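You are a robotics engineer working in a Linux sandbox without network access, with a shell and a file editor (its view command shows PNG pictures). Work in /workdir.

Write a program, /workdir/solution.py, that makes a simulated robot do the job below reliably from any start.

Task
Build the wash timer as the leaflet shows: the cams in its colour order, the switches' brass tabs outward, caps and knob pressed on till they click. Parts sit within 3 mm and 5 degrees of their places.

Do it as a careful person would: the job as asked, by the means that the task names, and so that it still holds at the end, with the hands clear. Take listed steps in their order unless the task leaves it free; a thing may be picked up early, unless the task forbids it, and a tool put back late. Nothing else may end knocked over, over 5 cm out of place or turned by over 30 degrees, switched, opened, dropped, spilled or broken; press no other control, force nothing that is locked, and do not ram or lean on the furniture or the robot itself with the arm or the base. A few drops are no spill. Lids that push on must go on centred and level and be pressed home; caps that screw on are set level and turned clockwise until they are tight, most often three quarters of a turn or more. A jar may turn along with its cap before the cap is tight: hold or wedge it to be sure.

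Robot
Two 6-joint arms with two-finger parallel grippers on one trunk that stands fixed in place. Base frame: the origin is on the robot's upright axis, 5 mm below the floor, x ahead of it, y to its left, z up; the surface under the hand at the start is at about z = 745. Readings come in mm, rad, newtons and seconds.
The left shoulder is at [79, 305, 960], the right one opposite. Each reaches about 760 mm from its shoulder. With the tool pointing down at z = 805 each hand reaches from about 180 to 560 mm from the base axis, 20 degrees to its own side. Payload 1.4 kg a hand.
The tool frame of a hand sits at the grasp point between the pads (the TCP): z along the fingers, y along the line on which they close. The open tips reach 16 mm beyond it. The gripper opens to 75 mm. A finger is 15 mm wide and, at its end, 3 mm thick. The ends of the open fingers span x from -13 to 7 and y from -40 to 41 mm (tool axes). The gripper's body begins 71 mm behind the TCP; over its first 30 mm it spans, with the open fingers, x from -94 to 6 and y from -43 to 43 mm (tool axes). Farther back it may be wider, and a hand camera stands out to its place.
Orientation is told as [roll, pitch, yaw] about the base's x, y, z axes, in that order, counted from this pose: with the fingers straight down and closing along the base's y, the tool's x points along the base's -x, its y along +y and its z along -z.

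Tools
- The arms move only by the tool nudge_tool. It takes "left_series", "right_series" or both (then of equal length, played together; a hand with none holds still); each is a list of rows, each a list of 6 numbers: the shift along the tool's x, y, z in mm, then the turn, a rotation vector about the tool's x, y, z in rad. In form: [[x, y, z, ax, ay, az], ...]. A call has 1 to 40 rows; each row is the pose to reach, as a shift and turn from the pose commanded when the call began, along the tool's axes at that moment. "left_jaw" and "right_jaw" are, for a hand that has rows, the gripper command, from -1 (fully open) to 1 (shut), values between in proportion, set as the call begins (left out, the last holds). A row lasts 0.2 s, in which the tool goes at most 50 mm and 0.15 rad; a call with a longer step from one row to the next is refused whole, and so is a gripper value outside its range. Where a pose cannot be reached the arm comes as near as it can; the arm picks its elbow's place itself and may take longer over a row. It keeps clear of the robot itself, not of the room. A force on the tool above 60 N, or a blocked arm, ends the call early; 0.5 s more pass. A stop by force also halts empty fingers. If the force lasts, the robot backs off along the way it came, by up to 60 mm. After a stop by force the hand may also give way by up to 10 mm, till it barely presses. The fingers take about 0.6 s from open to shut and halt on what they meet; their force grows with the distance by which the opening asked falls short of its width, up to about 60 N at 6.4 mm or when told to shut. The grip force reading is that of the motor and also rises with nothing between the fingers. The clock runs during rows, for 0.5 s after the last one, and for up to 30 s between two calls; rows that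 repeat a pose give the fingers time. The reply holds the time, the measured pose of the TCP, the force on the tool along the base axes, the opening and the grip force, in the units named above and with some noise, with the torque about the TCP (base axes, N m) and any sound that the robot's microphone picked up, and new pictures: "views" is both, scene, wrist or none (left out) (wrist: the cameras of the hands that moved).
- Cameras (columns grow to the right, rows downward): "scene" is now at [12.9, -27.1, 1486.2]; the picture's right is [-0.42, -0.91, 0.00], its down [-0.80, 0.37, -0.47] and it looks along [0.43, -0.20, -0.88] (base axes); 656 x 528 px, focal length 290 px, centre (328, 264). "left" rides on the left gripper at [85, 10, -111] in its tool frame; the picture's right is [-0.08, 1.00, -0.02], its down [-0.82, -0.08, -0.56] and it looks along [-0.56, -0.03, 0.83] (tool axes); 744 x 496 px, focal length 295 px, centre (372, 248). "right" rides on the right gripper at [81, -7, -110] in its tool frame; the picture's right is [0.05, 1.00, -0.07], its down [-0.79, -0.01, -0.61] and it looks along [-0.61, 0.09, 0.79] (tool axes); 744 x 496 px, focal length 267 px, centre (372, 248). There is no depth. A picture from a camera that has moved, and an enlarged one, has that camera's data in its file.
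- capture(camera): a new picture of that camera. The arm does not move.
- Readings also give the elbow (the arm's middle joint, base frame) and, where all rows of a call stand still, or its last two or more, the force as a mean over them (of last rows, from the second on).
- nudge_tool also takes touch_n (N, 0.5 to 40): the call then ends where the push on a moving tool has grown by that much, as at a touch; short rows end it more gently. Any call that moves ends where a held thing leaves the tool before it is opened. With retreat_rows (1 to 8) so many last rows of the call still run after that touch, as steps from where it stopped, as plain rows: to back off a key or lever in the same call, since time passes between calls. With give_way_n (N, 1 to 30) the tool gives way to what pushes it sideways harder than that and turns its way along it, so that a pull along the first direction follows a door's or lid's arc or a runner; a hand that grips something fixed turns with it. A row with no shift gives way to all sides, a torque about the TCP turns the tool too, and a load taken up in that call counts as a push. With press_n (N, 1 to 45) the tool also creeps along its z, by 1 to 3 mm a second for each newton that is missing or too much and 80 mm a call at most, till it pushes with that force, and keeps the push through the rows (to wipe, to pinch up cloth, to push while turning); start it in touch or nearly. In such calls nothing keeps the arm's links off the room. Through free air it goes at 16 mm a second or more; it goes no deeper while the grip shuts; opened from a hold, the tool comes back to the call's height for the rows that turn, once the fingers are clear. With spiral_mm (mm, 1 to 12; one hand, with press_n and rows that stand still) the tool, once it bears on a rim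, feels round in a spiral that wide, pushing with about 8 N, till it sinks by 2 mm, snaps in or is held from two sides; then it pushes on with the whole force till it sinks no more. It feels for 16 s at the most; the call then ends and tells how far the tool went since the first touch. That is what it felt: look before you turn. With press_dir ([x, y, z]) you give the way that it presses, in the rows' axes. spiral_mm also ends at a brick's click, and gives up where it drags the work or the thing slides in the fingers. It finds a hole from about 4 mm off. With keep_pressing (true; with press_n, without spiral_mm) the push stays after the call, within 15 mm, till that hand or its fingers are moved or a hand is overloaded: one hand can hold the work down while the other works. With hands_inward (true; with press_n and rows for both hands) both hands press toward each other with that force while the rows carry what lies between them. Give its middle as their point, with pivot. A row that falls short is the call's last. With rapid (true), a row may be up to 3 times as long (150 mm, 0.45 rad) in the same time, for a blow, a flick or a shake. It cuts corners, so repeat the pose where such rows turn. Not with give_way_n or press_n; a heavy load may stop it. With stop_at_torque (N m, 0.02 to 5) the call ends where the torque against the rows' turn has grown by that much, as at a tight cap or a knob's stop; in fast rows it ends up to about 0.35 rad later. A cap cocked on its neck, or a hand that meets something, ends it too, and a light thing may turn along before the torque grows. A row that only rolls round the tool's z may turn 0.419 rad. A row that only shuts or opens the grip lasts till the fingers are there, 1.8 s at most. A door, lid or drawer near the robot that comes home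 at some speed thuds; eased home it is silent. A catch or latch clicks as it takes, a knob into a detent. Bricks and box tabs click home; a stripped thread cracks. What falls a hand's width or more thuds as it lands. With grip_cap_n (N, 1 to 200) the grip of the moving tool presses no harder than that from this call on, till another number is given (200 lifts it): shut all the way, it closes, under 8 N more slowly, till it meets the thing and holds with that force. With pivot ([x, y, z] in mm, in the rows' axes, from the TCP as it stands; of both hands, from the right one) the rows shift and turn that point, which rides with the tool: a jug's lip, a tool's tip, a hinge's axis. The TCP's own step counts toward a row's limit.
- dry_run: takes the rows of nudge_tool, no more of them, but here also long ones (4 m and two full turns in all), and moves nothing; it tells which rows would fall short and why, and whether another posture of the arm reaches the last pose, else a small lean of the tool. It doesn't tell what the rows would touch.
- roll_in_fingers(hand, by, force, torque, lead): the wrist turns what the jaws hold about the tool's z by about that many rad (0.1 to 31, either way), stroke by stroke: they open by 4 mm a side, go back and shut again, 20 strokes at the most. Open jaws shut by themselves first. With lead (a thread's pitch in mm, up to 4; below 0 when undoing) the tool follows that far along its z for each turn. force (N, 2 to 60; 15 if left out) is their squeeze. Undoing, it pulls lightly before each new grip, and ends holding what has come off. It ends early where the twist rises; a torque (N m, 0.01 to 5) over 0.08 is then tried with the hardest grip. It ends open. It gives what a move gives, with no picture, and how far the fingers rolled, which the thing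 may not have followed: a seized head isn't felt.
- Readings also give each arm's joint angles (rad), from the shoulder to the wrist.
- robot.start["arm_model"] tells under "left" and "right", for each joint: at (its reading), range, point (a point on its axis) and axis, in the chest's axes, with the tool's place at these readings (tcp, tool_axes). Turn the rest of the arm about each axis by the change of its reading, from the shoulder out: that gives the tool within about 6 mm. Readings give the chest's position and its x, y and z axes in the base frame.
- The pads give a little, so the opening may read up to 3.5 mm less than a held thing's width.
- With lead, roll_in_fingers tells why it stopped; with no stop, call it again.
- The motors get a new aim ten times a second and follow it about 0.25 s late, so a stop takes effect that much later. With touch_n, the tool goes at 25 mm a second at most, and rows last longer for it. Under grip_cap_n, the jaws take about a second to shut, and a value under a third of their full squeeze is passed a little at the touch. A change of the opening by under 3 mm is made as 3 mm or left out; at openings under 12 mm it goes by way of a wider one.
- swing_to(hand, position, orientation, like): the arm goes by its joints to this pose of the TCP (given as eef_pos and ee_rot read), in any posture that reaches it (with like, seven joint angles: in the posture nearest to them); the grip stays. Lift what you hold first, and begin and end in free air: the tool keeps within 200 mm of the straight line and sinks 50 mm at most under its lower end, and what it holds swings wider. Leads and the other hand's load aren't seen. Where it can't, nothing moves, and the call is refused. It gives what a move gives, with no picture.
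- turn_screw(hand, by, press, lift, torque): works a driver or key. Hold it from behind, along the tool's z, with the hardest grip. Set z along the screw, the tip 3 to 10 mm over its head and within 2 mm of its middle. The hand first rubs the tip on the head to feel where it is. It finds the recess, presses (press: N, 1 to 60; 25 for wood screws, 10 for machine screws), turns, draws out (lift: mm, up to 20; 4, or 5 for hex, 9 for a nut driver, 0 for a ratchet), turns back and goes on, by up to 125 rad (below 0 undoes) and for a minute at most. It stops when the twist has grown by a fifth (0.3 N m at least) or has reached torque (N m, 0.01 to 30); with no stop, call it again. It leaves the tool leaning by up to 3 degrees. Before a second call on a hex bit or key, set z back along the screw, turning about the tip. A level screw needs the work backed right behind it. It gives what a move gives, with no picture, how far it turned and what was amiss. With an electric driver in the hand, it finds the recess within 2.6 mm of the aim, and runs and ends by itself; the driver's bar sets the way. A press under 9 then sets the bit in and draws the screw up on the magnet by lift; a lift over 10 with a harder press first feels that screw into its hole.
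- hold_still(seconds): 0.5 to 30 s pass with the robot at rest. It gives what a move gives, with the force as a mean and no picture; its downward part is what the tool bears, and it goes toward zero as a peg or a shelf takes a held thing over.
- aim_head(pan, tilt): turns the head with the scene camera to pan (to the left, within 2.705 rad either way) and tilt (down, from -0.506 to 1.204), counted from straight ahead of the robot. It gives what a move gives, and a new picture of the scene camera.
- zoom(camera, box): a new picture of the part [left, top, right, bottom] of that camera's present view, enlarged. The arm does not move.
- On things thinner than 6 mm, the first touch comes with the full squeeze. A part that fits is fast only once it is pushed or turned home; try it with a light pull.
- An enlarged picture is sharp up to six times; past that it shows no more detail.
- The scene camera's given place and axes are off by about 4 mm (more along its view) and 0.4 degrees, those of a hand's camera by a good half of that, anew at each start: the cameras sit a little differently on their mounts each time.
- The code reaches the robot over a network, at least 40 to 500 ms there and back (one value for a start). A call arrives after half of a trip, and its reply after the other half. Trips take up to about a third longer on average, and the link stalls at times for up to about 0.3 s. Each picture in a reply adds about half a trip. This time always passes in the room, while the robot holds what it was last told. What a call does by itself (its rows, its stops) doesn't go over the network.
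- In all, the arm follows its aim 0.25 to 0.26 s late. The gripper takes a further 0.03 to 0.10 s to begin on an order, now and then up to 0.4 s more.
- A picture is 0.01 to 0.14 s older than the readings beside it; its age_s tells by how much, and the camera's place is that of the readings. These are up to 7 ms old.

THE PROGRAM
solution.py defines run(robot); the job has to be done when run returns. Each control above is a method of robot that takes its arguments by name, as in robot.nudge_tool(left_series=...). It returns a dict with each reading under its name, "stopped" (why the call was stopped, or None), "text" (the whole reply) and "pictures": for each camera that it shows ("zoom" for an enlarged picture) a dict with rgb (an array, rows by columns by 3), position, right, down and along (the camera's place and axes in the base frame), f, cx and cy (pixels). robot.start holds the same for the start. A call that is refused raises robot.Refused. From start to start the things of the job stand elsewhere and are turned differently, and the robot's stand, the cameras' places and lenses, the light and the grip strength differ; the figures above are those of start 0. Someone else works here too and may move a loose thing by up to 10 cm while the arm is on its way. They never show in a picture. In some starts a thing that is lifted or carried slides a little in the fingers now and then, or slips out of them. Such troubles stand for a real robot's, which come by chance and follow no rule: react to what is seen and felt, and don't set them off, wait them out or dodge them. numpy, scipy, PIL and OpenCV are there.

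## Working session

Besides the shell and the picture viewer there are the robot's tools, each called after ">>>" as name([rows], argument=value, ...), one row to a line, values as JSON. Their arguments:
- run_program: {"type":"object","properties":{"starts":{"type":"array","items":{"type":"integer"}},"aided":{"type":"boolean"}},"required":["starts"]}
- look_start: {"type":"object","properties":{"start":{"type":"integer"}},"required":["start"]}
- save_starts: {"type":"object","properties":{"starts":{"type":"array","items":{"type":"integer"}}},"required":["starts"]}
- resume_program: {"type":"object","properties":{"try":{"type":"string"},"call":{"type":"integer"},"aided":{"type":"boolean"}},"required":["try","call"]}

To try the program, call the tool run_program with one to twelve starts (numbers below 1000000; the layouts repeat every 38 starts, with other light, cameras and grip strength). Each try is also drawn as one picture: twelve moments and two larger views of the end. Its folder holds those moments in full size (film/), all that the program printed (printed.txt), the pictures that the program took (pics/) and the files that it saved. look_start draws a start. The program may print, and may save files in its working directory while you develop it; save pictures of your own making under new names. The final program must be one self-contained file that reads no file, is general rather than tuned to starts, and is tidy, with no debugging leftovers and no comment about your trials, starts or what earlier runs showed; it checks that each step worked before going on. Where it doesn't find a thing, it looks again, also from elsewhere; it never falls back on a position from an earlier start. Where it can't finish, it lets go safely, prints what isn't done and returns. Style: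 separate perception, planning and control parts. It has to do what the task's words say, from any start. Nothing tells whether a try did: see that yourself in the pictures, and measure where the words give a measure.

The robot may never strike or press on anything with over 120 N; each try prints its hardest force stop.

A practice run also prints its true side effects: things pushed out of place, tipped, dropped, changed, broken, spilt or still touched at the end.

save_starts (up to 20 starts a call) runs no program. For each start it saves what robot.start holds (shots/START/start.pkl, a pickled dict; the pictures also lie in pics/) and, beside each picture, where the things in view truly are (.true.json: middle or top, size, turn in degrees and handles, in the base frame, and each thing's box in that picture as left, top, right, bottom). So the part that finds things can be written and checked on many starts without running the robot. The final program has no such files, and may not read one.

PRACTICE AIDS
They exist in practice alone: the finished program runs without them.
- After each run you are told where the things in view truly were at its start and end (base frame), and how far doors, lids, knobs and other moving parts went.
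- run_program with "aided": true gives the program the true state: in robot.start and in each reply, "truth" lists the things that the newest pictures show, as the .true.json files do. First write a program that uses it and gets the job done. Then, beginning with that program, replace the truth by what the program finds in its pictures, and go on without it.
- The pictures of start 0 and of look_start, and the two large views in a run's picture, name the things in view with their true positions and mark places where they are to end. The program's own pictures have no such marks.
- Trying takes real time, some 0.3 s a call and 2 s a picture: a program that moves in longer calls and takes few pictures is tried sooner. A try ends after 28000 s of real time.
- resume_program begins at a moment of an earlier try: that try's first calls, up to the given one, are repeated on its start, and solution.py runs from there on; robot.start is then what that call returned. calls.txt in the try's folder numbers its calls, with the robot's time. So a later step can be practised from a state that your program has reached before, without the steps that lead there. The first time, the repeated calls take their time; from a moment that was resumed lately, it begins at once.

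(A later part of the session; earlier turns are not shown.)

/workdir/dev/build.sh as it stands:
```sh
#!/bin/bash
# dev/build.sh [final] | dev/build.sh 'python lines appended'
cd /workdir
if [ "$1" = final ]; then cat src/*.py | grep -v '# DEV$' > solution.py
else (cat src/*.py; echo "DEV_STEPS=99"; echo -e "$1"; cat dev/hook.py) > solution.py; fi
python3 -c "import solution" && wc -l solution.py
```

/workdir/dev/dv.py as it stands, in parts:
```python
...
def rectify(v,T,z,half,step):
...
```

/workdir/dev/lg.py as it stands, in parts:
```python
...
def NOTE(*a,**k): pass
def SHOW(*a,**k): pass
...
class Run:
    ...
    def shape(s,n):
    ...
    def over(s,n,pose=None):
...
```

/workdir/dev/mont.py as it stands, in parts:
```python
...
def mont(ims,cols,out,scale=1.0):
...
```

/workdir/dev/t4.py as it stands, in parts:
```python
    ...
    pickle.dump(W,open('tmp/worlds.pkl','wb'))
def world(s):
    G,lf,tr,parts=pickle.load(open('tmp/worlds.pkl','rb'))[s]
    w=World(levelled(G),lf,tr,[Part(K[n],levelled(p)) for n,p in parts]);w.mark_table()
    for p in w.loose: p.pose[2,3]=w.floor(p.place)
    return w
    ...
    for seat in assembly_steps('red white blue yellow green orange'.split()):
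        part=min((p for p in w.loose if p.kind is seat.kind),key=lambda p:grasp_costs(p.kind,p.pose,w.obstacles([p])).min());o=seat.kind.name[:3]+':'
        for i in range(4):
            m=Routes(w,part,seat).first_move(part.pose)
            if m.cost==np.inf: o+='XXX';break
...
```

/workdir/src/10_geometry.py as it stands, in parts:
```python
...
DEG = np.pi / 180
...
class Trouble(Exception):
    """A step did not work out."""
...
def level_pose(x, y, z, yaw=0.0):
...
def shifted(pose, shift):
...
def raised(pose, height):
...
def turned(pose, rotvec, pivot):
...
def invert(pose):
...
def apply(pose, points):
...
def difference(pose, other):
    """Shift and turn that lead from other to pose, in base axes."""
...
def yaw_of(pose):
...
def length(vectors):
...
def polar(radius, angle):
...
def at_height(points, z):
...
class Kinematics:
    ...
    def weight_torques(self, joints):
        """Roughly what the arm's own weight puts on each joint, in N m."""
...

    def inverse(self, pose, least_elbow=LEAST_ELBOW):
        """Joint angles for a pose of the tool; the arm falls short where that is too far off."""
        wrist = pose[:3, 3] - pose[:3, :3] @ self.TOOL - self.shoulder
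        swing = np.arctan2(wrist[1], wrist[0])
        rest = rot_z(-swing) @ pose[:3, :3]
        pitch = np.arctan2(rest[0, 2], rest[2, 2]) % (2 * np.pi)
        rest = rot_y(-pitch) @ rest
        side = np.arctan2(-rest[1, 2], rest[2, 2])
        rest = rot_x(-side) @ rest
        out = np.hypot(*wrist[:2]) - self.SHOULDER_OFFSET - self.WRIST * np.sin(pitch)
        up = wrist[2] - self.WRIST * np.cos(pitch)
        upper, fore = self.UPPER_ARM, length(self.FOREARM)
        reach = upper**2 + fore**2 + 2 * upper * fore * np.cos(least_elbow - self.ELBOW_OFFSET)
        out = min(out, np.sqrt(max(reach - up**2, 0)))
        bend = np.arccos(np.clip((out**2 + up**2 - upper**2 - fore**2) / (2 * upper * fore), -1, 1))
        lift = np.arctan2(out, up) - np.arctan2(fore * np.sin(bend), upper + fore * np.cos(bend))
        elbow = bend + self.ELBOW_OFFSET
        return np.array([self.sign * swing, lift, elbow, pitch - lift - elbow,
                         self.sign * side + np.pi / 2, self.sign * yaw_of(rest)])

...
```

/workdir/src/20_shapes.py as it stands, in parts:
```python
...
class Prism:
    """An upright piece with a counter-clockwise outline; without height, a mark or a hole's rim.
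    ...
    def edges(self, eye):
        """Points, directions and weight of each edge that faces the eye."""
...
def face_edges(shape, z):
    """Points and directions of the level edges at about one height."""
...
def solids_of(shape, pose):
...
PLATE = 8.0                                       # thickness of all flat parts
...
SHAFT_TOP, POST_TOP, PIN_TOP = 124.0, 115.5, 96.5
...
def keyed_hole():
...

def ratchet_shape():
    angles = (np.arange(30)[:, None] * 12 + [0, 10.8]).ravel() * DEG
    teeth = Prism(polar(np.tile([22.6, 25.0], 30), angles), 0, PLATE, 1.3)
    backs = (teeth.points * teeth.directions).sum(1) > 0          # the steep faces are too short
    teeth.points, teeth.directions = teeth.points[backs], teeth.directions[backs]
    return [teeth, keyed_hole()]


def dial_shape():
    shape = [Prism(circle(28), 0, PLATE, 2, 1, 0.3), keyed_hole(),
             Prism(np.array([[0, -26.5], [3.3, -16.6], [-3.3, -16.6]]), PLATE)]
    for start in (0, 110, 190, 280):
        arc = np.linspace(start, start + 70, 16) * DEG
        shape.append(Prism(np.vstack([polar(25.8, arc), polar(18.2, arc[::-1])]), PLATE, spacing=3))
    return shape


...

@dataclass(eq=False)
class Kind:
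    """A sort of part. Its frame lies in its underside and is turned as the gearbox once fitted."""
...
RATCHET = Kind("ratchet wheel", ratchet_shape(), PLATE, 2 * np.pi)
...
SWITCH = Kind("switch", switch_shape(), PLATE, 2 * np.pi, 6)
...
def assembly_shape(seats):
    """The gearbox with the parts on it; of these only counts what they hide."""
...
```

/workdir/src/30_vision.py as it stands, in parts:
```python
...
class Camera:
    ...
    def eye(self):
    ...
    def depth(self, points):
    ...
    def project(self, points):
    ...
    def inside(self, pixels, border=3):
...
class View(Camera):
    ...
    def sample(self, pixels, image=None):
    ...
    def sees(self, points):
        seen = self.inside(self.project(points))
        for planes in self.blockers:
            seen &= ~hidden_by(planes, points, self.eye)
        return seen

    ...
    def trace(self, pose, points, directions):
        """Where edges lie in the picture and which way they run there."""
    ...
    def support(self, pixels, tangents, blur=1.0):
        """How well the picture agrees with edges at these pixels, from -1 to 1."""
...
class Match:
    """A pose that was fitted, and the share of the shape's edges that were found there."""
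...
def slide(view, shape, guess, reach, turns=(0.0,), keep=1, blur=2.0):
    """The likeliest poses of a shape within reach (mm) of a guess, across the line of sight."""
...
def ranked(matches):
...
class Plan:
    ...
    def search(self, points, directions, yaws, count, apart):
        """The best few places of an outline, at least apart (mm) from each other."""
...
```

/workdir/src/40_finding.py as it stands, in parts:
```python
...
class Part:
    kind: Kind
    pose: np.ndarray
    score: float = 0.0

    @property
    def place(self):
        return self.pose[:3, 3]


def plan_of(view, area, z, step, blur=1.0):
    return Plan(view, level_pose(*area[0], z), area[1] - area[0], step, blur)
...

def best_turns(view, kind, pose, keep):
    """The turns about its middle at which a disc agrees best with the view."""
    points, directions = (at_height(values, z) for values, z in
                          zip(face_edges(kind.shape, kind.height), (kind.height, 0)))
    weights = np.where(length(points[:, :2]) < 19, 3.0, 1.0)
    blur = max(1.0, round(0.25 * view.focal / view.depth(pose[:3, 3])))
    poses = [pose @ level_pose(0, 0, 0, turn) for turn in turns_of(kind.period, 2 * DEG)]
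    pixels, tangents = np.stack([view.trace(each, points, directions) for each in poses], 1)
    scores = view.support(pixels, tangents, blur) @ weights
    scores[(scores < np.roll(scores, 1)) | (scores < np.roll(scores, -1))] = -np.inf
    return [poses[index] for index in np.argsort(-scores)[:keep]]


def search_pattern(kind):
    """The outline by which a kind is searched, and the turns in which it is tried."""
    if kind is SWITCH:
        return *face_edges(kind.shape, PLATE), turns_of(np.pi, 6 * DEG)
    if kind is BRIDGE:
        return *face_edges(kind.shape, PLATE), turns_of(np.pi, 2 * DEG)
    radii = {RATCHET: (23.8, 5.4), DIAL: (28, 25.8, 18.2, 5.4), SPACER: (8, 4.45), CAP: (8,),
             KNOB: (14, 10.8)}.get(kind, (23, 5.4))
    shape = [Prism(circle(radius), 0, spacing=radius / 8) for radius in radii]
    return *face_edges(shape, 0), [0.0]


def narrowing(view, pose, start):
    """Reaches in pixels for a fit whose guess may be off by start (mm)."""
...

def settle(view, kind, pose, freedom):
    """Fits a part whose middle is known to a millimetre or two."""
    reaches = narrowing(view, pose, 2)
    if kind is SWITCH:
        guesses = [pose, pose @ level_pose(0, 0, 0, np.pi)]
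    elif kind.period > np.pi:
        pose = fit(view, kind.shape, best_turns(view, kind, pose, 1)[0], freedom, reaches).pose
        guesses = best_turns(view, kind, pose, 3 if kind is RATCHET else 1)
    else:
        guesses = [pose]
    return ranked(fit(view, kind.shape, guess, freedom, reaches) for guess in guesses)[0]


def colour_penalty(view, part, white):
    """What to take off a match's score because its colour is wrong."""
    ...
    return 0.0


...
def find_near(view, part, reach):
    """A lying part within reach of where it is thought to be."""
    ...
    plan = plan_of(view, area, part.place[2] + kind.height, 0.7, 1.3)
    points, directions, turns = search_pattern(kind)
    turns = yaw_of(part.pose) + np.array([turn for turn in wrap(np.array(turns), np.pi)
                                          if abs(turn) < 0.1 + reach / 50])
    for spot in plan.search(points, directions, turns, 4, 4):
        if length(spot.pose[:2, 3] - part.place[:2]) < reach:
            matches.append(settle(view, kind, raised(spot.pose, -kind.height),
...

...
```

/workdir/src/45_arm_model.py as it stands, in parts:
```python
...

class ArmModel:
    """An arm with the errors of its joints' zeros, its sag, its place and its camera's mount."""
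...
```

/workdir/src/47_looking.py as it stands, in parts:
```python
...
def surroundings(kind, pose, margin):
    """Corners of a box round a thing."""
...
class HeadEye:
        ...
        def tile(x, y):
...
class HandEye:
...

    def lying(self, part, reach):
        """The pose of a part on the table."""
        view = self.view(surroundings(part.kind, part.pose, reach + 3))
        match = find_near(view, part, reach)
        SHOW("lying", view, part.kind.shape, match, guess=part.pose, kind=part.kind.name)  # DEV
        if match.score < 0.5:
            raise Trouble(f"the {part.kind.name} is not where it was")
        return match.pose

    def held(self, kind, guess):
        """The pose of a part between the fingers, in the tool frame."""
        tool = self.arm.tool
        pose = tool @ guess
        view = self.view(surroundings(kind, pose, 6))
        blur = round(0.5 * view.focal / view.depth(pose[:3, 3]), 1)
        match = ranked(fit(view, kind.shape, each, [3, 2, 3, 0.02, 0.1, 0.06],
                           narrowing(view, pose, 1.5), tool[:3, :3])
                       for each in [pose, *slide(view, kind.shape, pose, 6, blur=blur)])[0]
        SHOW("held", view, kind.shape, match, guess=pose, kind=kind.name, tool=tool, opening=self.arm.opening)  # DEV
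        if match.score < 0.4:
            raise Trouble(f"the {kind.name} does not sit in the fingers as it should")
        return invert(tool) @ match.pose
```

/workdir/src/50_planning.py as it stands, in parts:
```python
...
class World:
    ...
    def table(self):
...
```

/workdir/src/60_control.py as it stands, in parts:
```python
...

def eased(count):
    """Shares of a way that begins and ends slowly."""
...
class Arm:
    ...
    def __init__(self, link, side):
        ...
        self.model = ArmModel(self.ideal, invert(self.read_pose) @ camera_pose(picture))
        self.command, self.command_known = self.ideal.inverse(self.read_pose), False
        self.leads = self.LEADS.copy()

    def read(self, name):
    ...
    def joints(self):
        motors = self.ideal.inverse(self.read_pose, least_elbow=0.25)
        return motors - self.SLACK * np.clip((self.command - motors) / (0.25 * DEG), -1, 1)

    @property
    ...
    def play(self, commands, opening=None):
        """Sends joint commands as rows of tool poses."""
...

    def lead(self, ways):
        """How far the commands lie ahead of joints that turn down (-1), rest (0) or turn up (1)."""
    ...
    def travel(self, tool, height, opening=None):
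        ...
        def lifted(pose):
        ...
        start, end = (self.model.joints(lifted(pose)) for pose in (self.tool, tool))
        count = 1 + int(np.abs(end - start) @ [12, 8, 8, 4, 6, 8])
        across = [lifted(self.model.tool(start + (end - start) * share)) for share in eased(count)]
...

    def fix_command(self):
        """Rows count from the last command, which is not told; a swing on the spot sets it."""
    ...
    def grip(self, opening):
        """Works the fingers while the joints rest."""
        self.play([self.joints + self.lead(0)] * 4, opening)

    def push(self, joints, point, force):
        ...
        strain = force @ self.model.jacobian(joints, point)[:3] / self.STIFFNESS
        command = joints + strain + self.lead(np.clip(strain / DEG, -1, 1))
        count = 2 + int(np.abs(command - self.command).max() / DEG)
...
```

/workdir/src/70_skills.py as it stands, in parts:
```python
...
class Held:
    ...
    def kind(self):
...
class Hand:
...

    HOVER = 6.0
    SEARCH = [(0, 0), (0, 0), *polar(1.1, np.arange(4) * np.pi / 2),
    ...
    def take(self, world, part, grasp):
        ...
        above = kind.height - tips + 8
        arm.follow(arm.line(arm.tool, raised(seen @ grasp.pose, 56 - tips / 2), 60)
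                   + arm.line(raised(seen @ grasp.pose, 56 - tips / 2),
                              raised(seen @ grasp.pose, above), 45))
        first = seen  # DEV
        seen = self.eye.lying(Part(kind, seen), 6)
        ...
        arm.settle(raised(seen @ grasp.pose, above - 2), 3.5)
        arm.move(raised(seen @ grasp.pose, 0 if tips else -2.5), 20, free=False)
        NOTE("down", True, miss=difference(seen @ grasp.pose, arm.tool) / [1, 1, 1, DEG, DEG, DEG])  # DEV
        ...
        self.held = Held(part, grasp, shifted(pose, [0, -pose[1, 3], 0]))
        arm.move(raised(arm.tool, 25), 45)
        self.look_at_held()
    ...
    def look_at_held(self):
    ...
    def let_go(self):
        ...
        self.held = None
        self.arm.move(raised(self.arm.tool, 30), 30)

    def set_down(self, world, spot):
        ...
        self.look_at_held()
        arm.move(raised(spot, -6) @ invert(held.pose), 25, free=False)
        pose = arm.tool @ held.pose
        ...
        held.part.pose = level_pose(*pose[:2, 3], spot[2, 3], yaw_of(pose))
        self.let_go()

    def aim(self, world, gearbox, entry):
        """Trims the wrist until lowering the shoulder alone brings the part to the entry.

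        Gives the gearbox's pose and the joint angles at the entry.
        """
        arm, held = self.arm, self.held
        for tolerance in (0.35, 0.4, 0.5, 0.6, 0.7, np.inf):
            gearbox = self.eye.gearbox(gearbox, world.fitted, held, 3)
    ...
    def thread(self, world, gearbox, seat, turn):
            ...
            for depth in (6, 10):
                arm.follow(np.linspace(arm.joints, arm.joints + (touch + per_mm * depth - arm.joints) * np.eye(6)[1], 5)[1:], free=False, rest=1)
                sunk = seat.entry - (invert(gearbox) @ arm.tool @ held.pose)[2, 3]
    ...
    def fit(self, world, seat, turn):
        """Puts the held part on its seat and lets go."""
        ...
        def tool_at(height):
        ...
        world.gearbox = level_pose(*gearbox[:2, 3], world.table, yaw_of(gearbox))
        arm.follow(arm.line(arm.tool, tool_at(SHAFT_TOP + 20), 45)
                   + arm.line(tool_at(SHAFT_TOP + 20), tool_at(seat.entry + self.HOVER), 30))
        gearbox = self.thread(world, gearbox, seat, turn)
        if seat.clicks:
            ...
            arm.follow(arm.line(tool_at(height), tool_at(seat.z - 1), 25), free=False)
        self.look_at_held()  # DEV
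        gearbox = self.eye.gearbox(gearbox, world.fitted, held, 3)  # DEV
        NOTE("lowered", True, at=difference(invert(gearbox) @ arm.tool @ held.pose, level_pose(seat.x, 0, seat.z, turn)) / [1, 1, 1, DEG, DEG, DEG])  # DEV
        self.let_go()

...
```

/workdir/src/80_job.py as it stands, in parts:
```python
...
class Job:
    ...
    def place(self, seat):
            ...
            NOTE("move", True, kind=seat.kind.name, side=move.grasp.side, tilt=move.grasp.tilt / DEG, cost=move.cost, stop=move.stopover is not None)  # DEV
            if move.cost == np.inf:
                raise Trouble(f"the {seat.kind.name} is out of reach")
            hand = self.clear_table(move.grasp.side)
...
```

View /workdir/tmp/m.png

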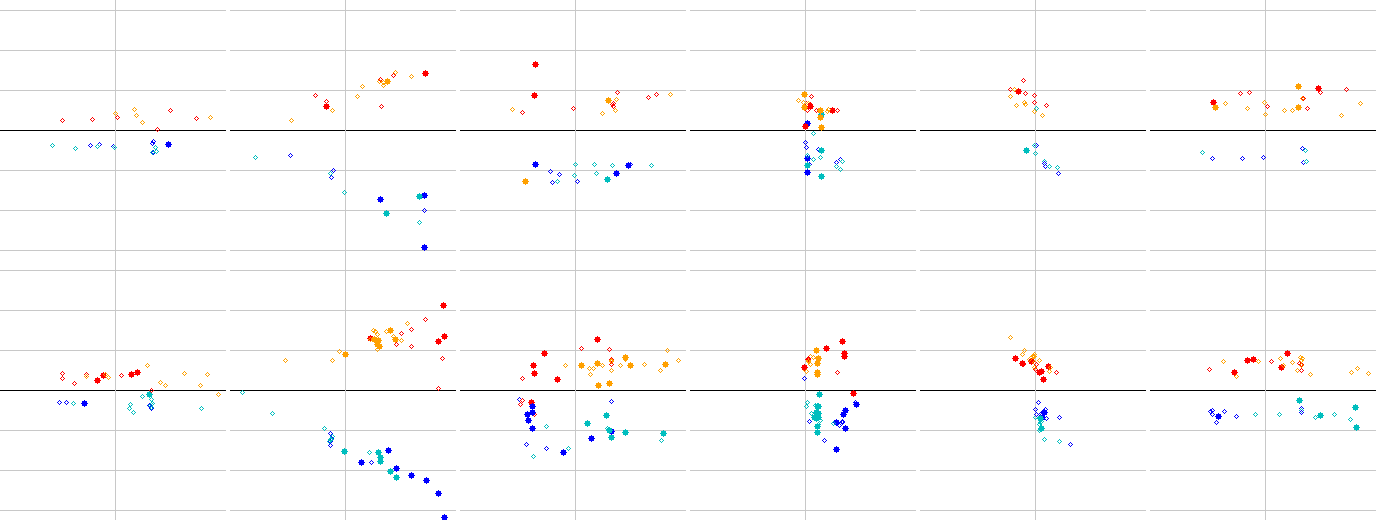

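```bash
cd /workdir && cat > dev/ed.py <<'E'
def sub(f,*pairs):
    import glob
    f=glob.glob(f'/workdir/src/{f}*')[0];s=open(f).read()
    for a,b in zip(pairs[::2],pairs[1::2]):
        if isinstance(a,tuple):
            i=s.index(a[0]);j=s.index(a[1],i) if a[1] else len(s);s=s[:i]+b+s[j:]
        else:
            assert a in s,(f,a);s=s.replace(a,b)
    open(f,'w').write(s)
E
cat > /tmp/e.py <<'E'
exec(open('dev/ed.py').read())
sub('60',('    LEADS = ','    LAGS'),'''    # How far the command has to lead a joint that turns down (first row) or up (second row):
    # without load, and for each N m that weight puts on it.
    LEADS = np.array([[-0.55, -0.3, -0.3, -0.8, -0.75, -0.75],
                      [0.55, 0.35, 0.25, 0.8, 0.75, 0.75]]) * DEG
    LEADS_BY_LOAD = np.array([[0, -0.18, -0.18, -0.3, -1.5, 0], [0, 0.11, 0.11, -0.3, -1.5, 0]]) * DEG
''',
"        self.leads = self.LEADS.copy()\n","        self.learnt_leads = np.zeros((2, 6))\n",
'''        motors = self.ideal.inverse(self.read_pose, least_elbow=0.25)
        return motors - self.SLACK * np.clip((self.command - motors) / (0.25 * DEG), -1, 1)
''','''        strain = np.clip((self.command - self.motors) / (0.25 * DEG), -1, 1)
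        return self.motors - self.SLACK * strain
''',
'''    @property
    def joints(self):''','''    @property
    def motors(self):
        return np.delete(self.read("joint angles"), 2)

    @property
    def joints(self):''',
"self.ideal.inverse(self.read_pose), False","self.motors, False",
('    def lead(self','    def settle'),'''    def lead(self, joints, ways):
        """How far the commands lie ahead of joints that turn down (-1), rest (0) or turn up (1)."""
        down, up = (self.LEADS + self.LEADS_BY_LOAD * self.ideal.weight_torques(joints)
                    + self.learnt_leads)
        return (up + down) / 2 + ways * (up - down) / 2

    def follow(self, path, opening=None, free=True):
        """Leads the joints along a path. In free air, it learns their friction on the way."""
        here, ways = self.joints, np.zeros(6)
        commands = [here + self.lead(here, ways)]
        for joints, ahead in zip(path, [*path[1:], path[-1]]):
            turning = np.abs(joints - here) > self.FINEST
            ways = np.where(turning, np.sign(joints - here), ways)
            here = np.where(turning, joints, here)
            commands.append(here + self.lead(here, ways) + self.LAGS * (ahead - joints))
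        before = self.joints  # DEV
        self.play(commands + commands[-1:], opening)
        NOTE("follow", side=self.side, before=before, goal=here, after=self.joints, ways=ways, lead=self.lead(here, ways), free=free, rows=len(path))  # DEV
        if free:
            short = np.stack([ways < 0, ways > 0]) * (here - self.joints)
            self.learnt_leads = np.clip(self.learnt_leads + 0.3 * short, -0.7 * DEG, 0.7 * DEG)

    def paced(self, poses, speed):
        """Joint angles, one set a row, along closely spaced poses at a top speed in mm/s."""
        steps = np.array([difference(*pair) for pair in zip(poses[1:], poses)])
        way = np.r_[0, np.cumsum(np.maximum(length(steps[:, :3]), 330 * length(steps[:, 3:])))]
        strides = np.ones(1) * min(5, 0.2 * speed)
        while strides.sum() < way[-1]:
            from_end = np.minimum(np.arange(len(strides) + 1), np.arange(len(strides) + 1)[::-1])
            strides = np.minimum(5 + 12 * from_end, 0.2 * speed)
        joints = np.array([self.model.joints(pose) for pose in poses])
        marks = np.cumsum(strides) / strides.sum() * way[-1]
        return list(np.stack([np.interp(marks, way, angles) for angles in joints.T], 1))

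    def line(self, start, end, speed):
        way = difference(end, start)
        return self.paced([shifted(turned(start, way[3:] * share, start[:3, 3]), way[:3] * share)
                           for share in np.linspace(0, 1, 16)], speed)

    def move(self, *tools, speed=60, free=True):
        """Goes straight to each of some poses."""
        self.follow([joints for start, end in zip((self.tool, *tools), tools)
                     for joints in self.line(start, end, speed)], free=free)

''',
('        count = 1 + int(np.abs(end - start)','    def fix_command'),'''        across = [lifted(self.model.tool(joints)) for joints in np.linspace(start, end, 30)]
        self.follow(self.line(self.tool, lifted(self.tool), 150) + self.paced(across, 220)
                    + self.line(lifted(tool), tool, 130), opening)

''',
"self.joints + self.lead(0)] * 4","self.joints + self.lead(self.joints, 0)] * 3",
"self.lead(np.clip(strain","self.lead(joints, np.clip(strain",
('def eased','class Arm'),'')
sub('10',"def inverse(self, pose, least_elbow=LEAST_ELBOW):","def inverse(self, pose):","np.cos(least_elbow -","np.cos(self.LEAST_ELBOW -")
sub('30',"        seen = self.inside(self.project(points))\n","        seen = self.inside(self.project(points)) & (self.depth(points) > 75)\n")
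sub('40',('def settle(','def colour_penalty'),'''def flat_contrast(view, pose):
    """How sharp an edge the view shows where a disc at this pose has the flat of its hole."""
    grid = np.stack(np.meshgrid(np.linspace(-3.6, 3.6, 19), np.arange(-4.2, -2.55, 0.1)), -1)
    rows = view.sample(view.project(apply(pose, at_height(grid, PLATE))))
    return np.sqrt(length(rows[3:] - rows[:-3])).mean(1).max()


def settle(view, kind, pose, freedom):
    """Fits a part whose middle is known to a millimetre or two, in whatever turn."""
    def fitted(guess):
        return fit(view, kind.shape, guess, freedom, narrowing(view, pose, 2))

    if kind is SWITCH:
        return ranked(fitted(pose @ level_pose(0, 0, 0, turn)) for turn in (0, np.pi))[0]
    if kind.period <= np.pi:
        return fitted(pose)
    match = fitted(best_turn(view, kind, fitted(best_turn(view, kind, pose)).pose))
    if kind is RATCHET:
        match.pose = max((match.pose @ level_pose(0, 0, 0, tooth * 12 * DEG) for tooth in range(30)),
                         key=lambda each: flat_contrast(view, each))
    return match


def track(view, kind, guess, reach, freedom, axes=np.eye(3)):
    """Fits a part that has shifted a little, if at all."""
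    blur = round(0.5 * view.focal / view.depth(guess[:3, 3]), 1)
    return ranked(fit(view, kind.shape, pose, freedom, narrowing(view, guess, 1.5), axes)
                  for pose in [guess, *slide(view, kind.shape, guess, reach, blur=blur)])[0]


''',
"def best_turns(view, kind, pose, keep):","def best_turn(view, kind, pose):","The turns about its middle","The turn about its middle",
('    scores = view.support(pixels, tangents, blur) @ weights','def search_pattern'),'''    return poses[np.argmax(view.support(pixels, tangents, blur) @ weights)]


''',
('    points, directions, turns = search_pattern(kind)\n    turns = yaw','        if length(spot'),'''    turns = yaw_of(part.pose) + (np.arange(-20, 21, 2) * DEG if kind.period else np.zeros(1))
    for spot in plan.search(*face_edges(kind.shape, kind.height), turns, 4, 4):
''')
sub('47',('    def lying(',None),'''    def lying(self, part, reach):
        """The pose of a part on the table."""
        view = self.view(surroundings(part.kind, part.pose, reach + 3))
        if reach > 10:
            match = find_near(view, part, reach)
        else:
            match = track(view, part.kind, part.pose, reach, [5, 5, 3, 0.01, 0.01, 0.05])
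        SHOW("lying", view, part.kind.shape, match, guess=part.pose, kind=part.kind.name)  # DEV
        if match.score < 0.5:
            raise Trouble(f"the {part.kind.name} is not where it was")
        return match.pose

    def held(self, kind, guess, blockers=()):
        """The pose of a part between the fingers, in the tool frame."""
        tool = self.arm.tool
        view = self.view(surroundings(kind, tool @ guess, 6), blockers)
        match = track(view, kind, tool @ guess, 6, [3, 2, 3, 0.02, 0.1, 0.06], tool[:3, :3])
        SHOW("held", view, kind.shape, match, guess=tool @ guess, kind=kind.name, tool=tool, opening=self.arm.opening)  # DEV
        if match.score < 0.3:
            raise Trouble(f"the {kind.name} does not sit in the fingers as it should")
        return invert(tool) @ match.pose
''')
sub('70',('        arm.follow(arm.line(arm.tool, raised(seen','        first = seen'),'''        arm.move(raised(seen @ grasp.pose, 60 - tips / 2), raised(seen @ grasp.pose, above))
''',"-2.5), 20, free","-2.5), speed=20, free","raised(arm.tool, 25), 45)","raised(arm.tool, 25))","raised(self.arm.tool, 30), 30)","raised(self.arm.tool, 30), speed=30)","invert(held.pose), 25, free","invert(held.pose), speed=25, free",
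"(0.35, 0.4, 0.5, 0.6, 0.7, np.inf)","(0.5, 0.5, 0.6, 0.7, 0.8, np.inf)",", free=False, rest=1)",", free=False)",
('        arm.follow(arm.line(arm.tool, tool_at(SHAFT_TOP + 20)','        gearbox = self.thread'),'''        arm.move(tool_at(SHAFT_TOP + 24), tool_at(seat.entry + self.HOVER), speed=35)
''',"HOVER = 6.0","HOVER = 7.0")
E
python3 /tmp/e.py; sed -i 's/grasp_costs(p.kind/grasp_costs(M,p.kind/; s/Routes(w,part/Routes(M,w,part/; s/^def world/M=[ArmModel(Kinematics(s),np.eye(4)) for s in SIDES]\ndef world/' dev/t4.py; python3 dev/t4.py | cut -c1-220
cat > dev/t6.py <<'E'
exec(open('dev/lg.py').read())
for r,ns in (('009:7',(36,37,38,41,42)),('009:0',(36,37,38,41,42,56,57))):
    R=Run(r)
    for n in ns:
        e=R.shows[n];v=R.view(n);m=find_near(v,Part(RATCHET,e['guess']),22 if n not in (38,42,57) else 7);c=[flat_contrast(v,m.pose@level_pose(0,0,0,k*12*DEG)) for k in range(-2,3)]
        print(r,n,'%.2f'%m.score,'%.1f'%(yaw_of(m.pose)/DEG),np.array(c))
E
python3 dev/t6.py
```

```text
0 5 rat:L42R10 swi:R10 red:L32R10 swi:R10R10 whi:L10R10 swi:R10 blu:L10R10 swi:R10R10 yel:R10 swi:R10 gre:XXX swi:R10R10 ora:R10 pil:R10 pil:R10 bri:XXX cap:R10 cap:R10 dia:R26R10 kno:R0
6 5 rat:L10R10 swi:R10 red:L10R10 swi:R10 whi:R18 swi:R10 blu:L18R10 swi:R10 yel:L26R10 swi:R10 gre:R10 swi:R42R10 ora:L10R10 pil:R10 pil:R10 bri:XXX cap:R10 cap:R18 dia:L18R10 kno:R26R10
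7 7 rat:L10R10 swi:R10 red:L10R10 swi:R10 whi:R18 swi:R10 blu:L10R10 swi:R10R10 yel:R10 swi:R10R10 gre:L10R10 swi:R18R10 ora:L0R10 pil:R10 pil:R32 bri:XXX cap:R10 cap:R32 dia:L10R10 kno:R26R10
11 6 rat:L10 swi:R10L10 red:L10 swi:R10L10 whi:L10 swi:R10L10 blu:L10 swi:R10L10 yel:L10 swi:R18L10 gre:L10 swi:R10L10 ora:L10 pil:R10L10 pil:R26 bri:XXX cap:R10L10 cap:R26R18 dia:L10 kno:R10L10
12 7 rat:L10 swi:R10L10 red:L42L10 swi:R10L10 whi:L26L10 swi:R10L10 blu:L10 swi:R10L10 yel:L10L10 swi:R10L10 gre:L26L10 swi:L10L10 ora:L10 pil:L18 pil:L18 bri:R10L10 cap:L10 cap:L18 dia:XXX kno:R10L10
13 5 rat:L10R10 swi:R10R10 red:L0R10 swi:R10R10 whi:R10 swi:R10R10 blu:R0 swi:R10 yel:R0 swi:XXX gre:L10R10 swi:XXX ora:L10R10 pil:R0 pil:R10 bri:R0 cap:R10 cap:R10 dia:L10R10 kno:R10
14 8 rat:L10R18 swi:R10R10 red:L10R18 swi:R10 whi:L10R18 swi:R10 blu:L10R18 swi:R10R10 yel:L10R18 swi:R10 gre:L10R18 swi:R32R10 ora:L10R18 pil:R18 pil:R26L32 bri:XXX cap:R10 cap:R32 dia:L10R0 kno:R26R18
15 5 rat:L37L18 swi:R10R10 red:L37L18 swi:R10 whi:L0L18 swi:R10 blu:L18 swi:R10 yel:L18 swi:R18 gre:L18 swi:R37R10 ora:L18 pil:R10 pil:R10L18 bri:XXX cap:R10 cap:R10L0 dia:L0 kno:R10L0
16 6 rat:L10R10 swi:R10 red:L10R10 swi:R10R10 whi:L10R10 swi:R10 blu:L10R10 swi:R18R10 yel:R10 swi:R10 gre:L18R10 swi:R42R10 ora:R10 pil:R26 pil:R10 bri:XXX cap:R26 cap:R0 dia:L10R10 kno:R32R10
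17 5 rat:L37R10 swi:R10 red:L26R10 swi:R10 whi:R10 swi:R10 blu:L18R10 swi:R10 yel:L37R10 swi:R10R10 gre:R0 swi:R10 ora:L10R10 pil:R26 pil:R10 bri:XXX cap:R18 cap:R10 dia:R26R10 kno:R10
18 4 rat:L10R10 swi:R10 red:L10R10 swi:R10 whi:L10R10 swi:R10 blu:R10 swi:R0 yel:R18 swi:R18 gre:R10 swi:R10 ora:R18 pil:R10 pil:R0 bri:XXX cap:R10 cap:R0 dia:L10R10 kno:R10
19 4 rat:R18 swi:R10 red:L10R10 swi:R10 whi:L10R10 swi:R10 blu:R10 swi:R10 yel:R10 swi:R10 gre:L26R10 swi:XXX ora:R32R10 pil:R10 pil:R10 bri:R26R10 cap:R10 cap:R10 dia:R10 kno:R10
009:7 36 0.69 168.6 [ 5.66  8.05 10.05  6.92  5.44]
009:7 37 0.85 168.5 [ 5.85  8.52 11.3   7.08  5.52]
009:7 38 0.89 168.3 [3.46 4.67 7.43 3.96 2.97]
009:7 41 0.87 146.7 [ 4.57  5.92 11.45  7.16  4.68]
009:7 42 0.91 147.6 [3.45 4.08 8.59 4.27 3.66]
009:0 36 0.93 178.9 [ 5.33  7.18 14.52  6.85  4.97]
009:0 37 0.91 179.0 [ 5.06  7.32 12.95  6.84  4.87]
009:0 38 0.94 178.0 [ 4.95  7.27 14.87  7.21  4.97]
009:0 41 0.81 76.9 [2.69 3.51 4.85 3.71 2.58]
009:0 42 0.00 76.5 [1.29 1.34 1.26 1.24 1.24]
009:0 56 0.91 75.0 [2.65 3.38 5.56 4.26 3.04]
009:0 57 0.84 77.6 [2.49 3.56 5.3  3.34 2.72]
```

```bash
cd /workdir && cat > dev/t6.py <<'E'
exec(open('dev/lg.py').read())
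R=Run('009:0');ims=[R.over(41),R.over(42)];R=Run('009:7')
for n in (41,37):
    e=R.shows[n];v=R.view(n);m=find_near(v,Part(RATCHET,e['guess']),22);I=rectify(v,m.pose,8,28,.08)
    cv2.polylines(I,[np.int32((RATCHET.shape[0].outline*[1,-1]+28)/.08),np.int32((RATCHET.shape[1].outline*[1,-1]+28)/.08)],True,(255,0,255),1);ims.append(I[:496])
mont(ims,2,'tmp/m.png',.8)
E
python3 dev/t6.py
```

```text
(no output)
```

View /workdir/tmp/m.png

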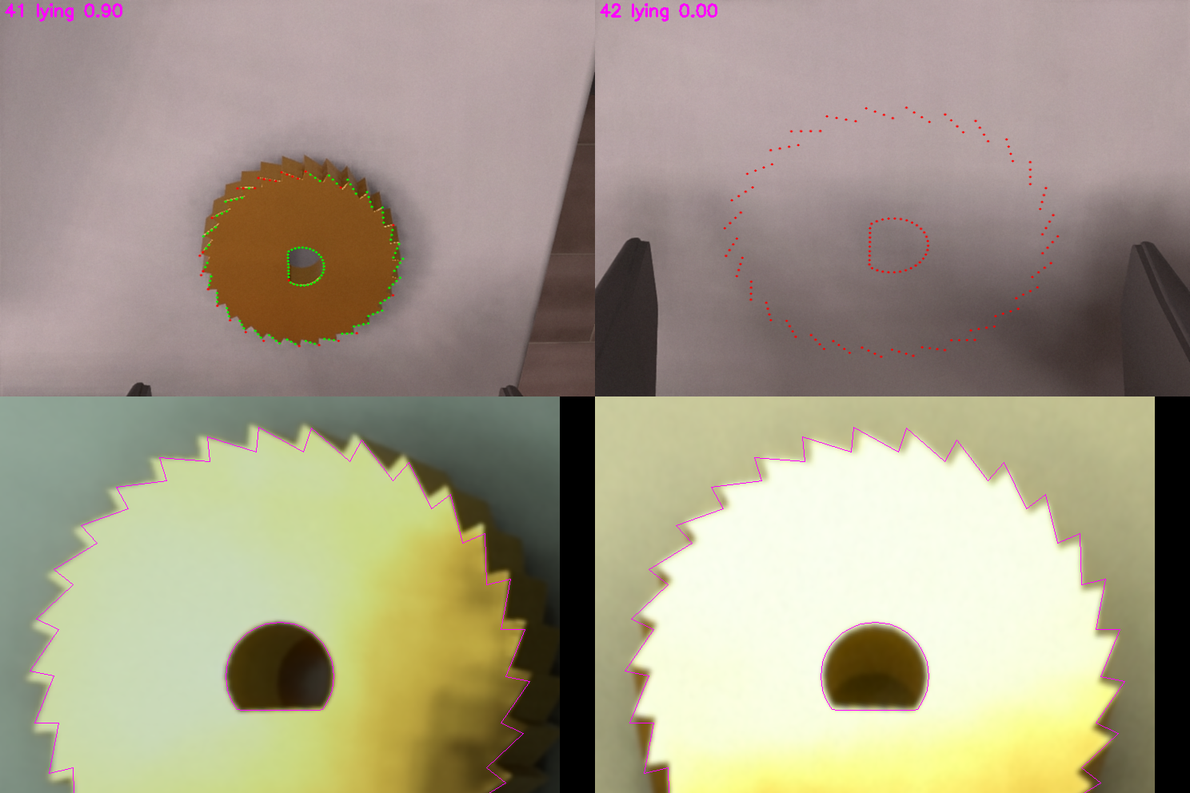

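```bash
cd /workdir && cat > dev/t6.py <<'E'
exec(open('dev/lg.py').read())
V=[]
for r,ns in (('009:7',(36,37,38,41,42)),('009:0',(37,38,41,56,57))):
    R=Run(r)
    for n in ns: v=R.view(n);V.append((v,find_near(v,Part(RATCHET,R.shows[n]['guess']),22).pose))
for root in (22.4,22.6,22.8,23):
  for tip in (10.8,11.4,11.95):
    sh=[Prism(polar(np.tile([root,25.],30),(np.arange(30)[:,None]*12+[0,tip]).ravel()*DEG),0,8,.9,1,.3),keyed_hole()];S=[];Y=[];Z=[]
    for v,p in V:
        m=fit(v,sh,p,[5,5,5,.01,.01,.1],(5,3,2,2));P,D,W=v.edges(sh,m.pose);S.append(v.support(*v.trace(m.pose,P,D),0).mean());a=np.arange(-4,4.1,.25);c=np.array([flat_contrast(v,m.pose@level_pose(0,0,0,x*DEG)) for x in a]);Y.append(a[c.argmax()]);Z.append((m.pose-p)[2,3])
    print(root,tip,'%.3f'%np.mean(S),'yaw %.2f+-%.2f'%(np.median(Y),np.std(Y)),'z %.2f+-%.2f'%(np.mean(Z),np.std(Z)))
E
python3 dev/t6.py
```

```text
22.4 10.8 0.605 yaw -0.50+-0.68 z 0.12+-1.74
22.4 11.4 0.585 yaw 0.12+-0.55 z 0.28+-1.69
22.4 11.95 0.553 yaw 0.50+-0.50 z 0.39+-1.65
22.6 10.8 0.637 yaw -0.25+-0.53 z -0.40+-1.73
22.6 11.4 0.614 yaw 0.12+-0.62 z -0.40+-1.77
22.6 11.95 0.581 yaw 0.38+-0.50 z -0.39+-1.75
22.8 10.8 0.663 yaw -0.25+-0.64 z -1.06+-1.82
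22.8 11.4 0.628 yaw 0.00+-0.48 z -1.06+-1.82
22.8 11.95 0.578 yaw 0.50+-0.82 z -1.04+-1.77
23 10.8 0.685 yaw -0.12+-0.57 z -1.65+-1.83
23 11.4 0.641 yaw 0.12+-0.63 z -1.61+-1.80
23 11.95 0.581 yaw 0.62+-0.38 z -1.58+-1.74
```

```bash
cd /workdir && sed -i 's/(22.4,22.6,22.8,23)/(23,23.2,23.4)/; s/(10.8,11.4,11.95)/(9.6,10.2,10.8)/' dev/t6.py && python3 dev/t6.py
```

```text
23 9.6 0.686 yaw -0.75+-0.49 z -1.76+-1.80
23 10.2 0.701 yaw -0.38+-0.65 z -1.73+-1.84
23 10.8 0.685 yaw -0.12+-0.57 z -1.65+-1.83
23.2 9.6 0.708 yaw -0.50+-0.42 z -2.39+-1.83
23.2 10.2 0.704 yaw -0.50+-0.41 z -2.30+-1.85
23.2 10.8 0.692 yaw -0.25+-0.45 z -2.19+-1.85
23.4 9.6 0.697 yaw -1.00+-0.76 z -2.82+-1.83
23.4 10.2 0.694 yaw -0.50+-0.78 z -2.78+-1.90
23.4 10.8 0.672 yaw -0.25+-0.39 z -2.67+-1.86
```

```bash
cd /workdir && cat > /tmp/e.py <<'E'
exec(open('dev/ed.py').read())
sub('20',('def ratchet_shape','def dial_shape'),'''def ratchet_shape():
    angles = (np.arange(30)[:, None] * 12 + [0.3, 10.5]).ravel() * DEG
    return [Prism(polar(np.tile([23.0, 25.0], 30), angles), 0, PLATE, 0.9, 1, 0.3), keyed_hole()]


''')
sub('80','''            if move.cost == np.inf:
''','''            if move.cost == np.inf and DEV_SKIP:  # DEV
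                self.steps.remove(seat); return  # DEV
            if move.cost == np.inf:
''')
sub('50','@dataclass\nclass Seat','@dataclass(eq=False)\nclass Seat')
sub('70',('        self.look_at_held()  # DEV','        self.let_go()\n\n    def press'),'''        NOTE("lowered", True, at=difference(invert(gearbox) @ arm.tool @ held.pose, level_pose(seat.x, 0, seat.z, turn)) / [1, 1, 1, DEG, DEG, DEG])  # DEV
''','''        self.let_go()

    def press''','''        self.let_go()
        gearbox = self.eye.gearbox(gearbox, world.fitted + [seat], None, 5)
        match = self.eye.seated(gearbox, world.fitted, seat, turn)
        NOTE("seated", True, score=match.score, at=difference(match.pose, level_pose(seat.x, 0, seat.z, turn)) / [1, 1, 1, DEG, DEG, DEG])  # DEV

    def press''')
sub('47','''    def held(self''','''    def seated(self, gearbox, seats, seat, turn):
        """How the part on a seat sits, in the gearbox's frame; seats are those filled before."""
        pose = gearbox @ level_pose(seat.x, 0, seat.z, turn)
        shape = [prism for prism in assembly_shape(seats) if prism.z1 > seat.z + 1]
        view = self.view(surroundings(seat.kind, pose, 8), solids_of(shape, gearbox))
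        match = fit(view, seat.kind.shape, pose, [0.7, 0.7, 3, 0.02, 0.02, 0.1], narrowing(view, pose, 2.5))
        SHOW("seated", view, seat.kind.shape, match, guess=pose, kind=seat.kind.name)  # DEV
        return Match(invert(gearbox) @ match.pose, match.score)

    def held(self''')
E
python3 /tmp/e.py; sed -i 's/echo "DEV_STEPS=99"/echo "DEV_STEPS=99;DEV_SKIP=0"/' dev/build.sh; dev/build.sh "DEV_SKIP=1"
```

```text
1857 solution.py
```

>>> run_program(starts=[12,13,19], aided=true)

```text
start 12: the program ran to its end; ended at 604 s after 321 calls; force stops 0; side effects: timer switch is still touched; picture: runs/010_start12/film.png
truly, at the start (base frame, mm): timer gearbox middle [479.0, 179.0, 801.0], turned 133.0 degrees; ratchet wheel middle [528.0, 328.0, 747.0], turned -94.0 degrees; red cam middle [683.0, 476.0, 747.0], turned 124.0 degrees; switch block middle [380.0, -51.0, 747.0], turned -82.0 degrees; white cam middle [634.0, 391.0, 747.0], turned 177.0 degrees; switch block middle [376.0, -129.0, 747.0], turned -44.0 degrees; blue cam middle [400.0, 438.0, 743.0], turned -11.0 degrees; switch block middle [370.0, -219.0, 747.0], turned 76.0 degrees; yellow cam middle [462.0, 374.0, 747.0], turned -69.0 degrees; switch block middle [458.0, -98.0, 747.0], turned 120.0 degrees; switch block middle [423.0, -169.0, 747.0], turned -60.0 degrees; orange cam middle [514.0, 465.0, 747.0], turned 99.0 degrees; switch block middle [493.0, -164.0, 747.0], turned 157.0 degrees; pillar middle [484.0, -46.0, 772.0], turned -133.0 degrees; pillar middle [459.0, -24.0, 772.0], turned 100.0 degrees; bridge plate middle [548.0, -156.0, 747.0], turned 82.0 degrees
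truly, at the end (base frame, mm): timer gearbox middle [479.0, 179.0, 801.0], turned 133.0 degrees; ratchet wheel middle [479.0, 179.0, 781.0], turned 133.0 degrees; red cam middle [479.0, 179.0, 789.0], turned 134.0 degrees; switch block middle [382.0, -50.0, 747.0], turned -82.0 degrees; white cam middle [479.0, 179.0, 797.0], turned 133.0 degrees; switch block middle [445.0, 216.0, 789.0], turned 132.0 degrees; blue cam middle [400.0, 438.0, 743.0], turned -11.0 degrees; switch block middle [371.0, -217.0, 747.0], turned 76.0 degrees; yellow cam middle [462.0, 375.0, 747.0], turned -69.0 degrees; switch block middle [460.0, -97.0, 747.0], turned 119.0 degrees; green cam middle [620.0, 458.0, 747.0], turned -86.0 degrees; switch block middle [445.0, 215.0, 797.0], turned 132.0 degrees; orange cam middle [514.0, 466.0, 747.0], turned 99.0 degrees; switch block middle [445.0, 217.0, 848.0], turned 132.0 degrees; pillar middle [486.0, -45.0, 772.0], turned -133.0 degrees; pillar middle [461.0, -22.0, 772.0], turned 99.0 degrees
240 trouble what=the white cam is not where it was
321 trouble what=the gearbox is not where it was
~~~~~~^^^^^^
  File "solution.py", line 1797, in place
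    hand.fit(world, seat, move.turn)
    ~~~~~~~~^^^^^^^^^^^^^^^^^^^^^^^^
  File "solution.py", line 1699, in fit
    gearbox = self.thread(world, gearbox, seat, turn)
  File "solution.py", line 1668, in thread
    gearbox, touch = self.aim(world, gearbox, level_pose(seat.x + x, y, seat.entry, turn))
                     ~~~~~~~~^^^^^^^^^^^^^^^^^^^^^^^^^^^^^^^^^^^^^^^^^^^^^^^^^^^^^^^^^^^^^
  File "solution.py", line 1652, in aim
    gearbox = self.eye.gearbox(gearbox, world.fitted, held, 3)
  File "solution.py", line 1005, in gearbox
    raise Trouble("the gearbox is not where it was")
<run_path>.Trouble: the gearbox is not where it was

calls [321, 145] wall 789 cpu 43 sim 603.4

start 13: the program ran to its end; ended at 139 s after 62 calls; force stops 0; side effects: none; picture: runs/010_start13/film.png
truly, at the start (base frame, mm): timer gearbox middle [377.0, -135.0, 795.0], turned 175.0 degrees; ratchet wheel middle [414.0, 159.0, 741.0], turned 52.0 degrees; red cam middle [554.0, 112.0, 741.0], turned 35.0 degrees; switch block middle [508.0, -535.0, 741.0], turned 177.0 degrees; white cam middle [365.0, 52.0, 741.0], turned 114.0 degrees; switch block middle [400.0, -385.0, 741.0], turned -19.0 degrees; blue cam middle [313.0, 86.0, 737.0], turned -91.0 degrees; switch block middle [302.0, -449.0, 737.0], turned -78.0 degrees; yellow cam middle [449.0, 58.0, 741.0], turned -23.0 degrees; switch block middle [458.0, -376.0, 741.0], turned 93.0 degrees; green cam middle [487.0, 302.0, 737.0], turned 61.0 degrees; switch block middle [374.0, -521.0, 741.0], turned -17.0 degrees; orange cam middle [566.0, 218.0, 741.0], turned -136.0 degrees; switch block middle [293.0, -529.0, 737.0], turned -33.0 degrees; pillar middle [514.0, -371.0, 766.0], turned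 78.0 degrees; pillar middle [477.0, -314.0, 766.0], turned 3.0 degrees
truly, at the end (base frame, mm): timer gearbox middle [377.0, -135.0, 795.0], turned 175.0 degrees; ratchet wheel middle [414.0, 159.0, 741.0], turned 52.0 degrees; red cam middle [554.0, 112.0, 741.0], turned 35.0 degrees; switch block middle [508.0, -535.0, 741.0], turned 177.0 degrees; white cam middle [365.0, 52.0, 741.0], turned 114.0 degrees; switch block middle [400.0, -385.0, 741.0], turned -19.0 degrees; blue cam middle [313.0, 86.0, 737.0], turned -91.0 degrees; switch block middle [302.0, -449.0, 737.0], turned -78.0 degrees; yellow cam middle [449.0, 58.0, 741.0], turned -23.0 degrees; switch block middle [458.0, -376.0, 741.0], turned 93.0 degrees; green cam middle [487.0, 302.0, 737.0], turned 61.0 degrees; orange cam middle [566.0, 218.0, 741.0], turned -136.0 degrees; pillar middle [514.0, -371.0, 766.0], turned 78.0 degrees; pillar middle [477.0, -314.0, 766.0], turned 3.0 degrees; bridge plate middle [575.0, -435.0, 741.0], turned 86.0 degrees; programme dial middle [387.0, 302.0, 737.0], turned -159.0 degrees
~~~~~~~~^^^^^^^^^^^^^^^^^^^^^^^^^^^^^^^^^^^^^^^^^^^^^^^^^^^^^^^^^^^^^^^^^^^^^^^
                + self.line(lifted(tool), tool, 130), opening)
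                ^^^^^^^^^^^^^^^^^^^^^^^^^^^^^^^^^^^^^^^^^^^^^^
  File "solution.py", line 1472, in follow
    self.play(commands + commands[-1:], opening)
    ~~~~~~~~~^^^^^^^^^^^^^^^^^^^^^^^^^^^^^^^^^^^
  File "solution.py", line 1450, in play
    stopped = self.link.act("nudge_tool", **order)["stopped"]
              ~~~~~~~~~~~~~^^^^^^^^^^^^^^^^^^^^^^^
  File "solution.py", line 1375, in act
    raise Trouble(f"{name} was refused: {refusal}") from refusal
<run_path>.Trouble: nudge_tool was refused: row 6 steps farther than a row can; nothing moved

calls [62, 35] wall 146 cpu 17 sim 136.9

start 19: the program ran to its end; ended at 108 s after 55 calls; force stops 0; side effects: none; picture: runs/010_start19/film.png
truly, at the start (base frame, mm): timer gearbox middle [424.0, -240.0, 807.0], turned 14.0 degrees; ratchet wheel middle [516.0, 22.0, 753.0], turned 76.0 degrees; red cam middle [506.0, 95.0, 753.0], turned -68.0 degrees; switch block middle [228.0, -622.0, 749.0], turned -145.0 degrees; white cam middle [524.0, 177.0, 749.0], turned -117.0 degrees; switch block middle [339.0, -544.0, 753.0], turned -103.0 degrees; blue cam middle [348.0, 122.0, 749.0], turned -173.0 degrees; switch block middle [309.0, -628.0, 753.0], turned -175.0 degrees; yellow cam middle [435.0, -51.0, 753.0], turned 68.0 degrees; switch block middle [234.0, -522.0, 749.0], turned -42.0 degrees; green cam middle [598.0, 61.0, 753.0], turned 154.0 degrees; switch block middle [408.0, -503.0, 753.0], turned -118.0 degrees; orange cam middle [592.0, -10.0, 753.0], turned 109.0 degrees; switch block middle [396.0, -610.0, 753.0], turned -55.0 degrees; pillar middle [453.0, -437.0, 778.0], turned 158.0 degrees; pillar middle [419.0, -429.0, 778.0], turned 39.0 degrees
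truly, at the end (base frame, mm): timer gearbox middle [424.0, -240.0, 807.0], turned 14.0 degrees; ratchet wheel middle [516.0, 22.0, 753.0], turned 76.0 degrees; red cam middle [506.0, 95.0, 753.0], turned -68.0 degrees; white cam middle [524.0, 177.0, 749.0], turned -117.0 degrees; blue cam middle [348.0, 122.0, 749.0], turned -173.0 degrees; yellow cam middle [435.0, -51.0, 753.0], turned 68.0 degrees; green cam middle [598.0, 61.0, 753.0], turned 154.0 degrees; switch block middle [408.0, -503.0, 753.0], turned -118.0 degrees; orange cam middle [592.0, -10.0, 753.0], turned 109.0 degrees; pillar middle [453.0, -437.0, 778.0], turned 158.0 degrees; pillar middle [419.0, -429.0, 778.0], turned 39.0 degrees; bridge plate middle [530.0, -539.0, 753.0], turned 88.0 degrees; programme dial middle [492.0, -78.0, 753.0], turned 73.0 degrees; retaining cap middle [460.0, -520.0, 756.0], turned 120.0 degrees; switch tray middle [425.0, -541.0, 755.0], turned -96.0 degrees; brown carton back bottom flap middle [356.0, -285.0, 546.0], turned to 0.0 degrees (shut 90.0, open 0.0)
truly, parts that move: brown carton back bottom flap turns from 90 (shut) to 0 (open) degrees: 0 at the start, 0 to 0 on the way, 0 at the end
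~~~~~~~~^^^^^^^^^^^^^^^^^^^^^^^^^^^^^^^^^^^^^^^^^^^^^^^^^^^^^^^^^^^^^^^^^^^^^^^
                + self.line(lifted(tool), tool, 130), opening)
                ^^^^^^^^^^^^^^^^^^^^^^^^^^^^^^^^^^^^^^^^^^^^^^
  File "solution.py", line 1472, in follow
    self.play(commands + commands[-1:], opening)
    ~~~~~~~~~^^^^^^^^^^^^^^^^^^^^^^^^^^^^^^^^^^^
  File "solution.py", line 1450, in play
    stopped = self.link.act("nudge_tool", **order)["stopped"]
              ~~~~~~~~~~~~~^^^^^^^^^^^^^^^^^^^^^^^
  File "solution.py", line 1375, in act
    raise Trouble(f"{name} was refused: {refusal}") from refusal
<run_path>.Trouble: nudge_tool was refused: row 1 steps farther than a row can; nothing moved

calls [55, 31] wall 121 cpu 16 sim 107.2
```

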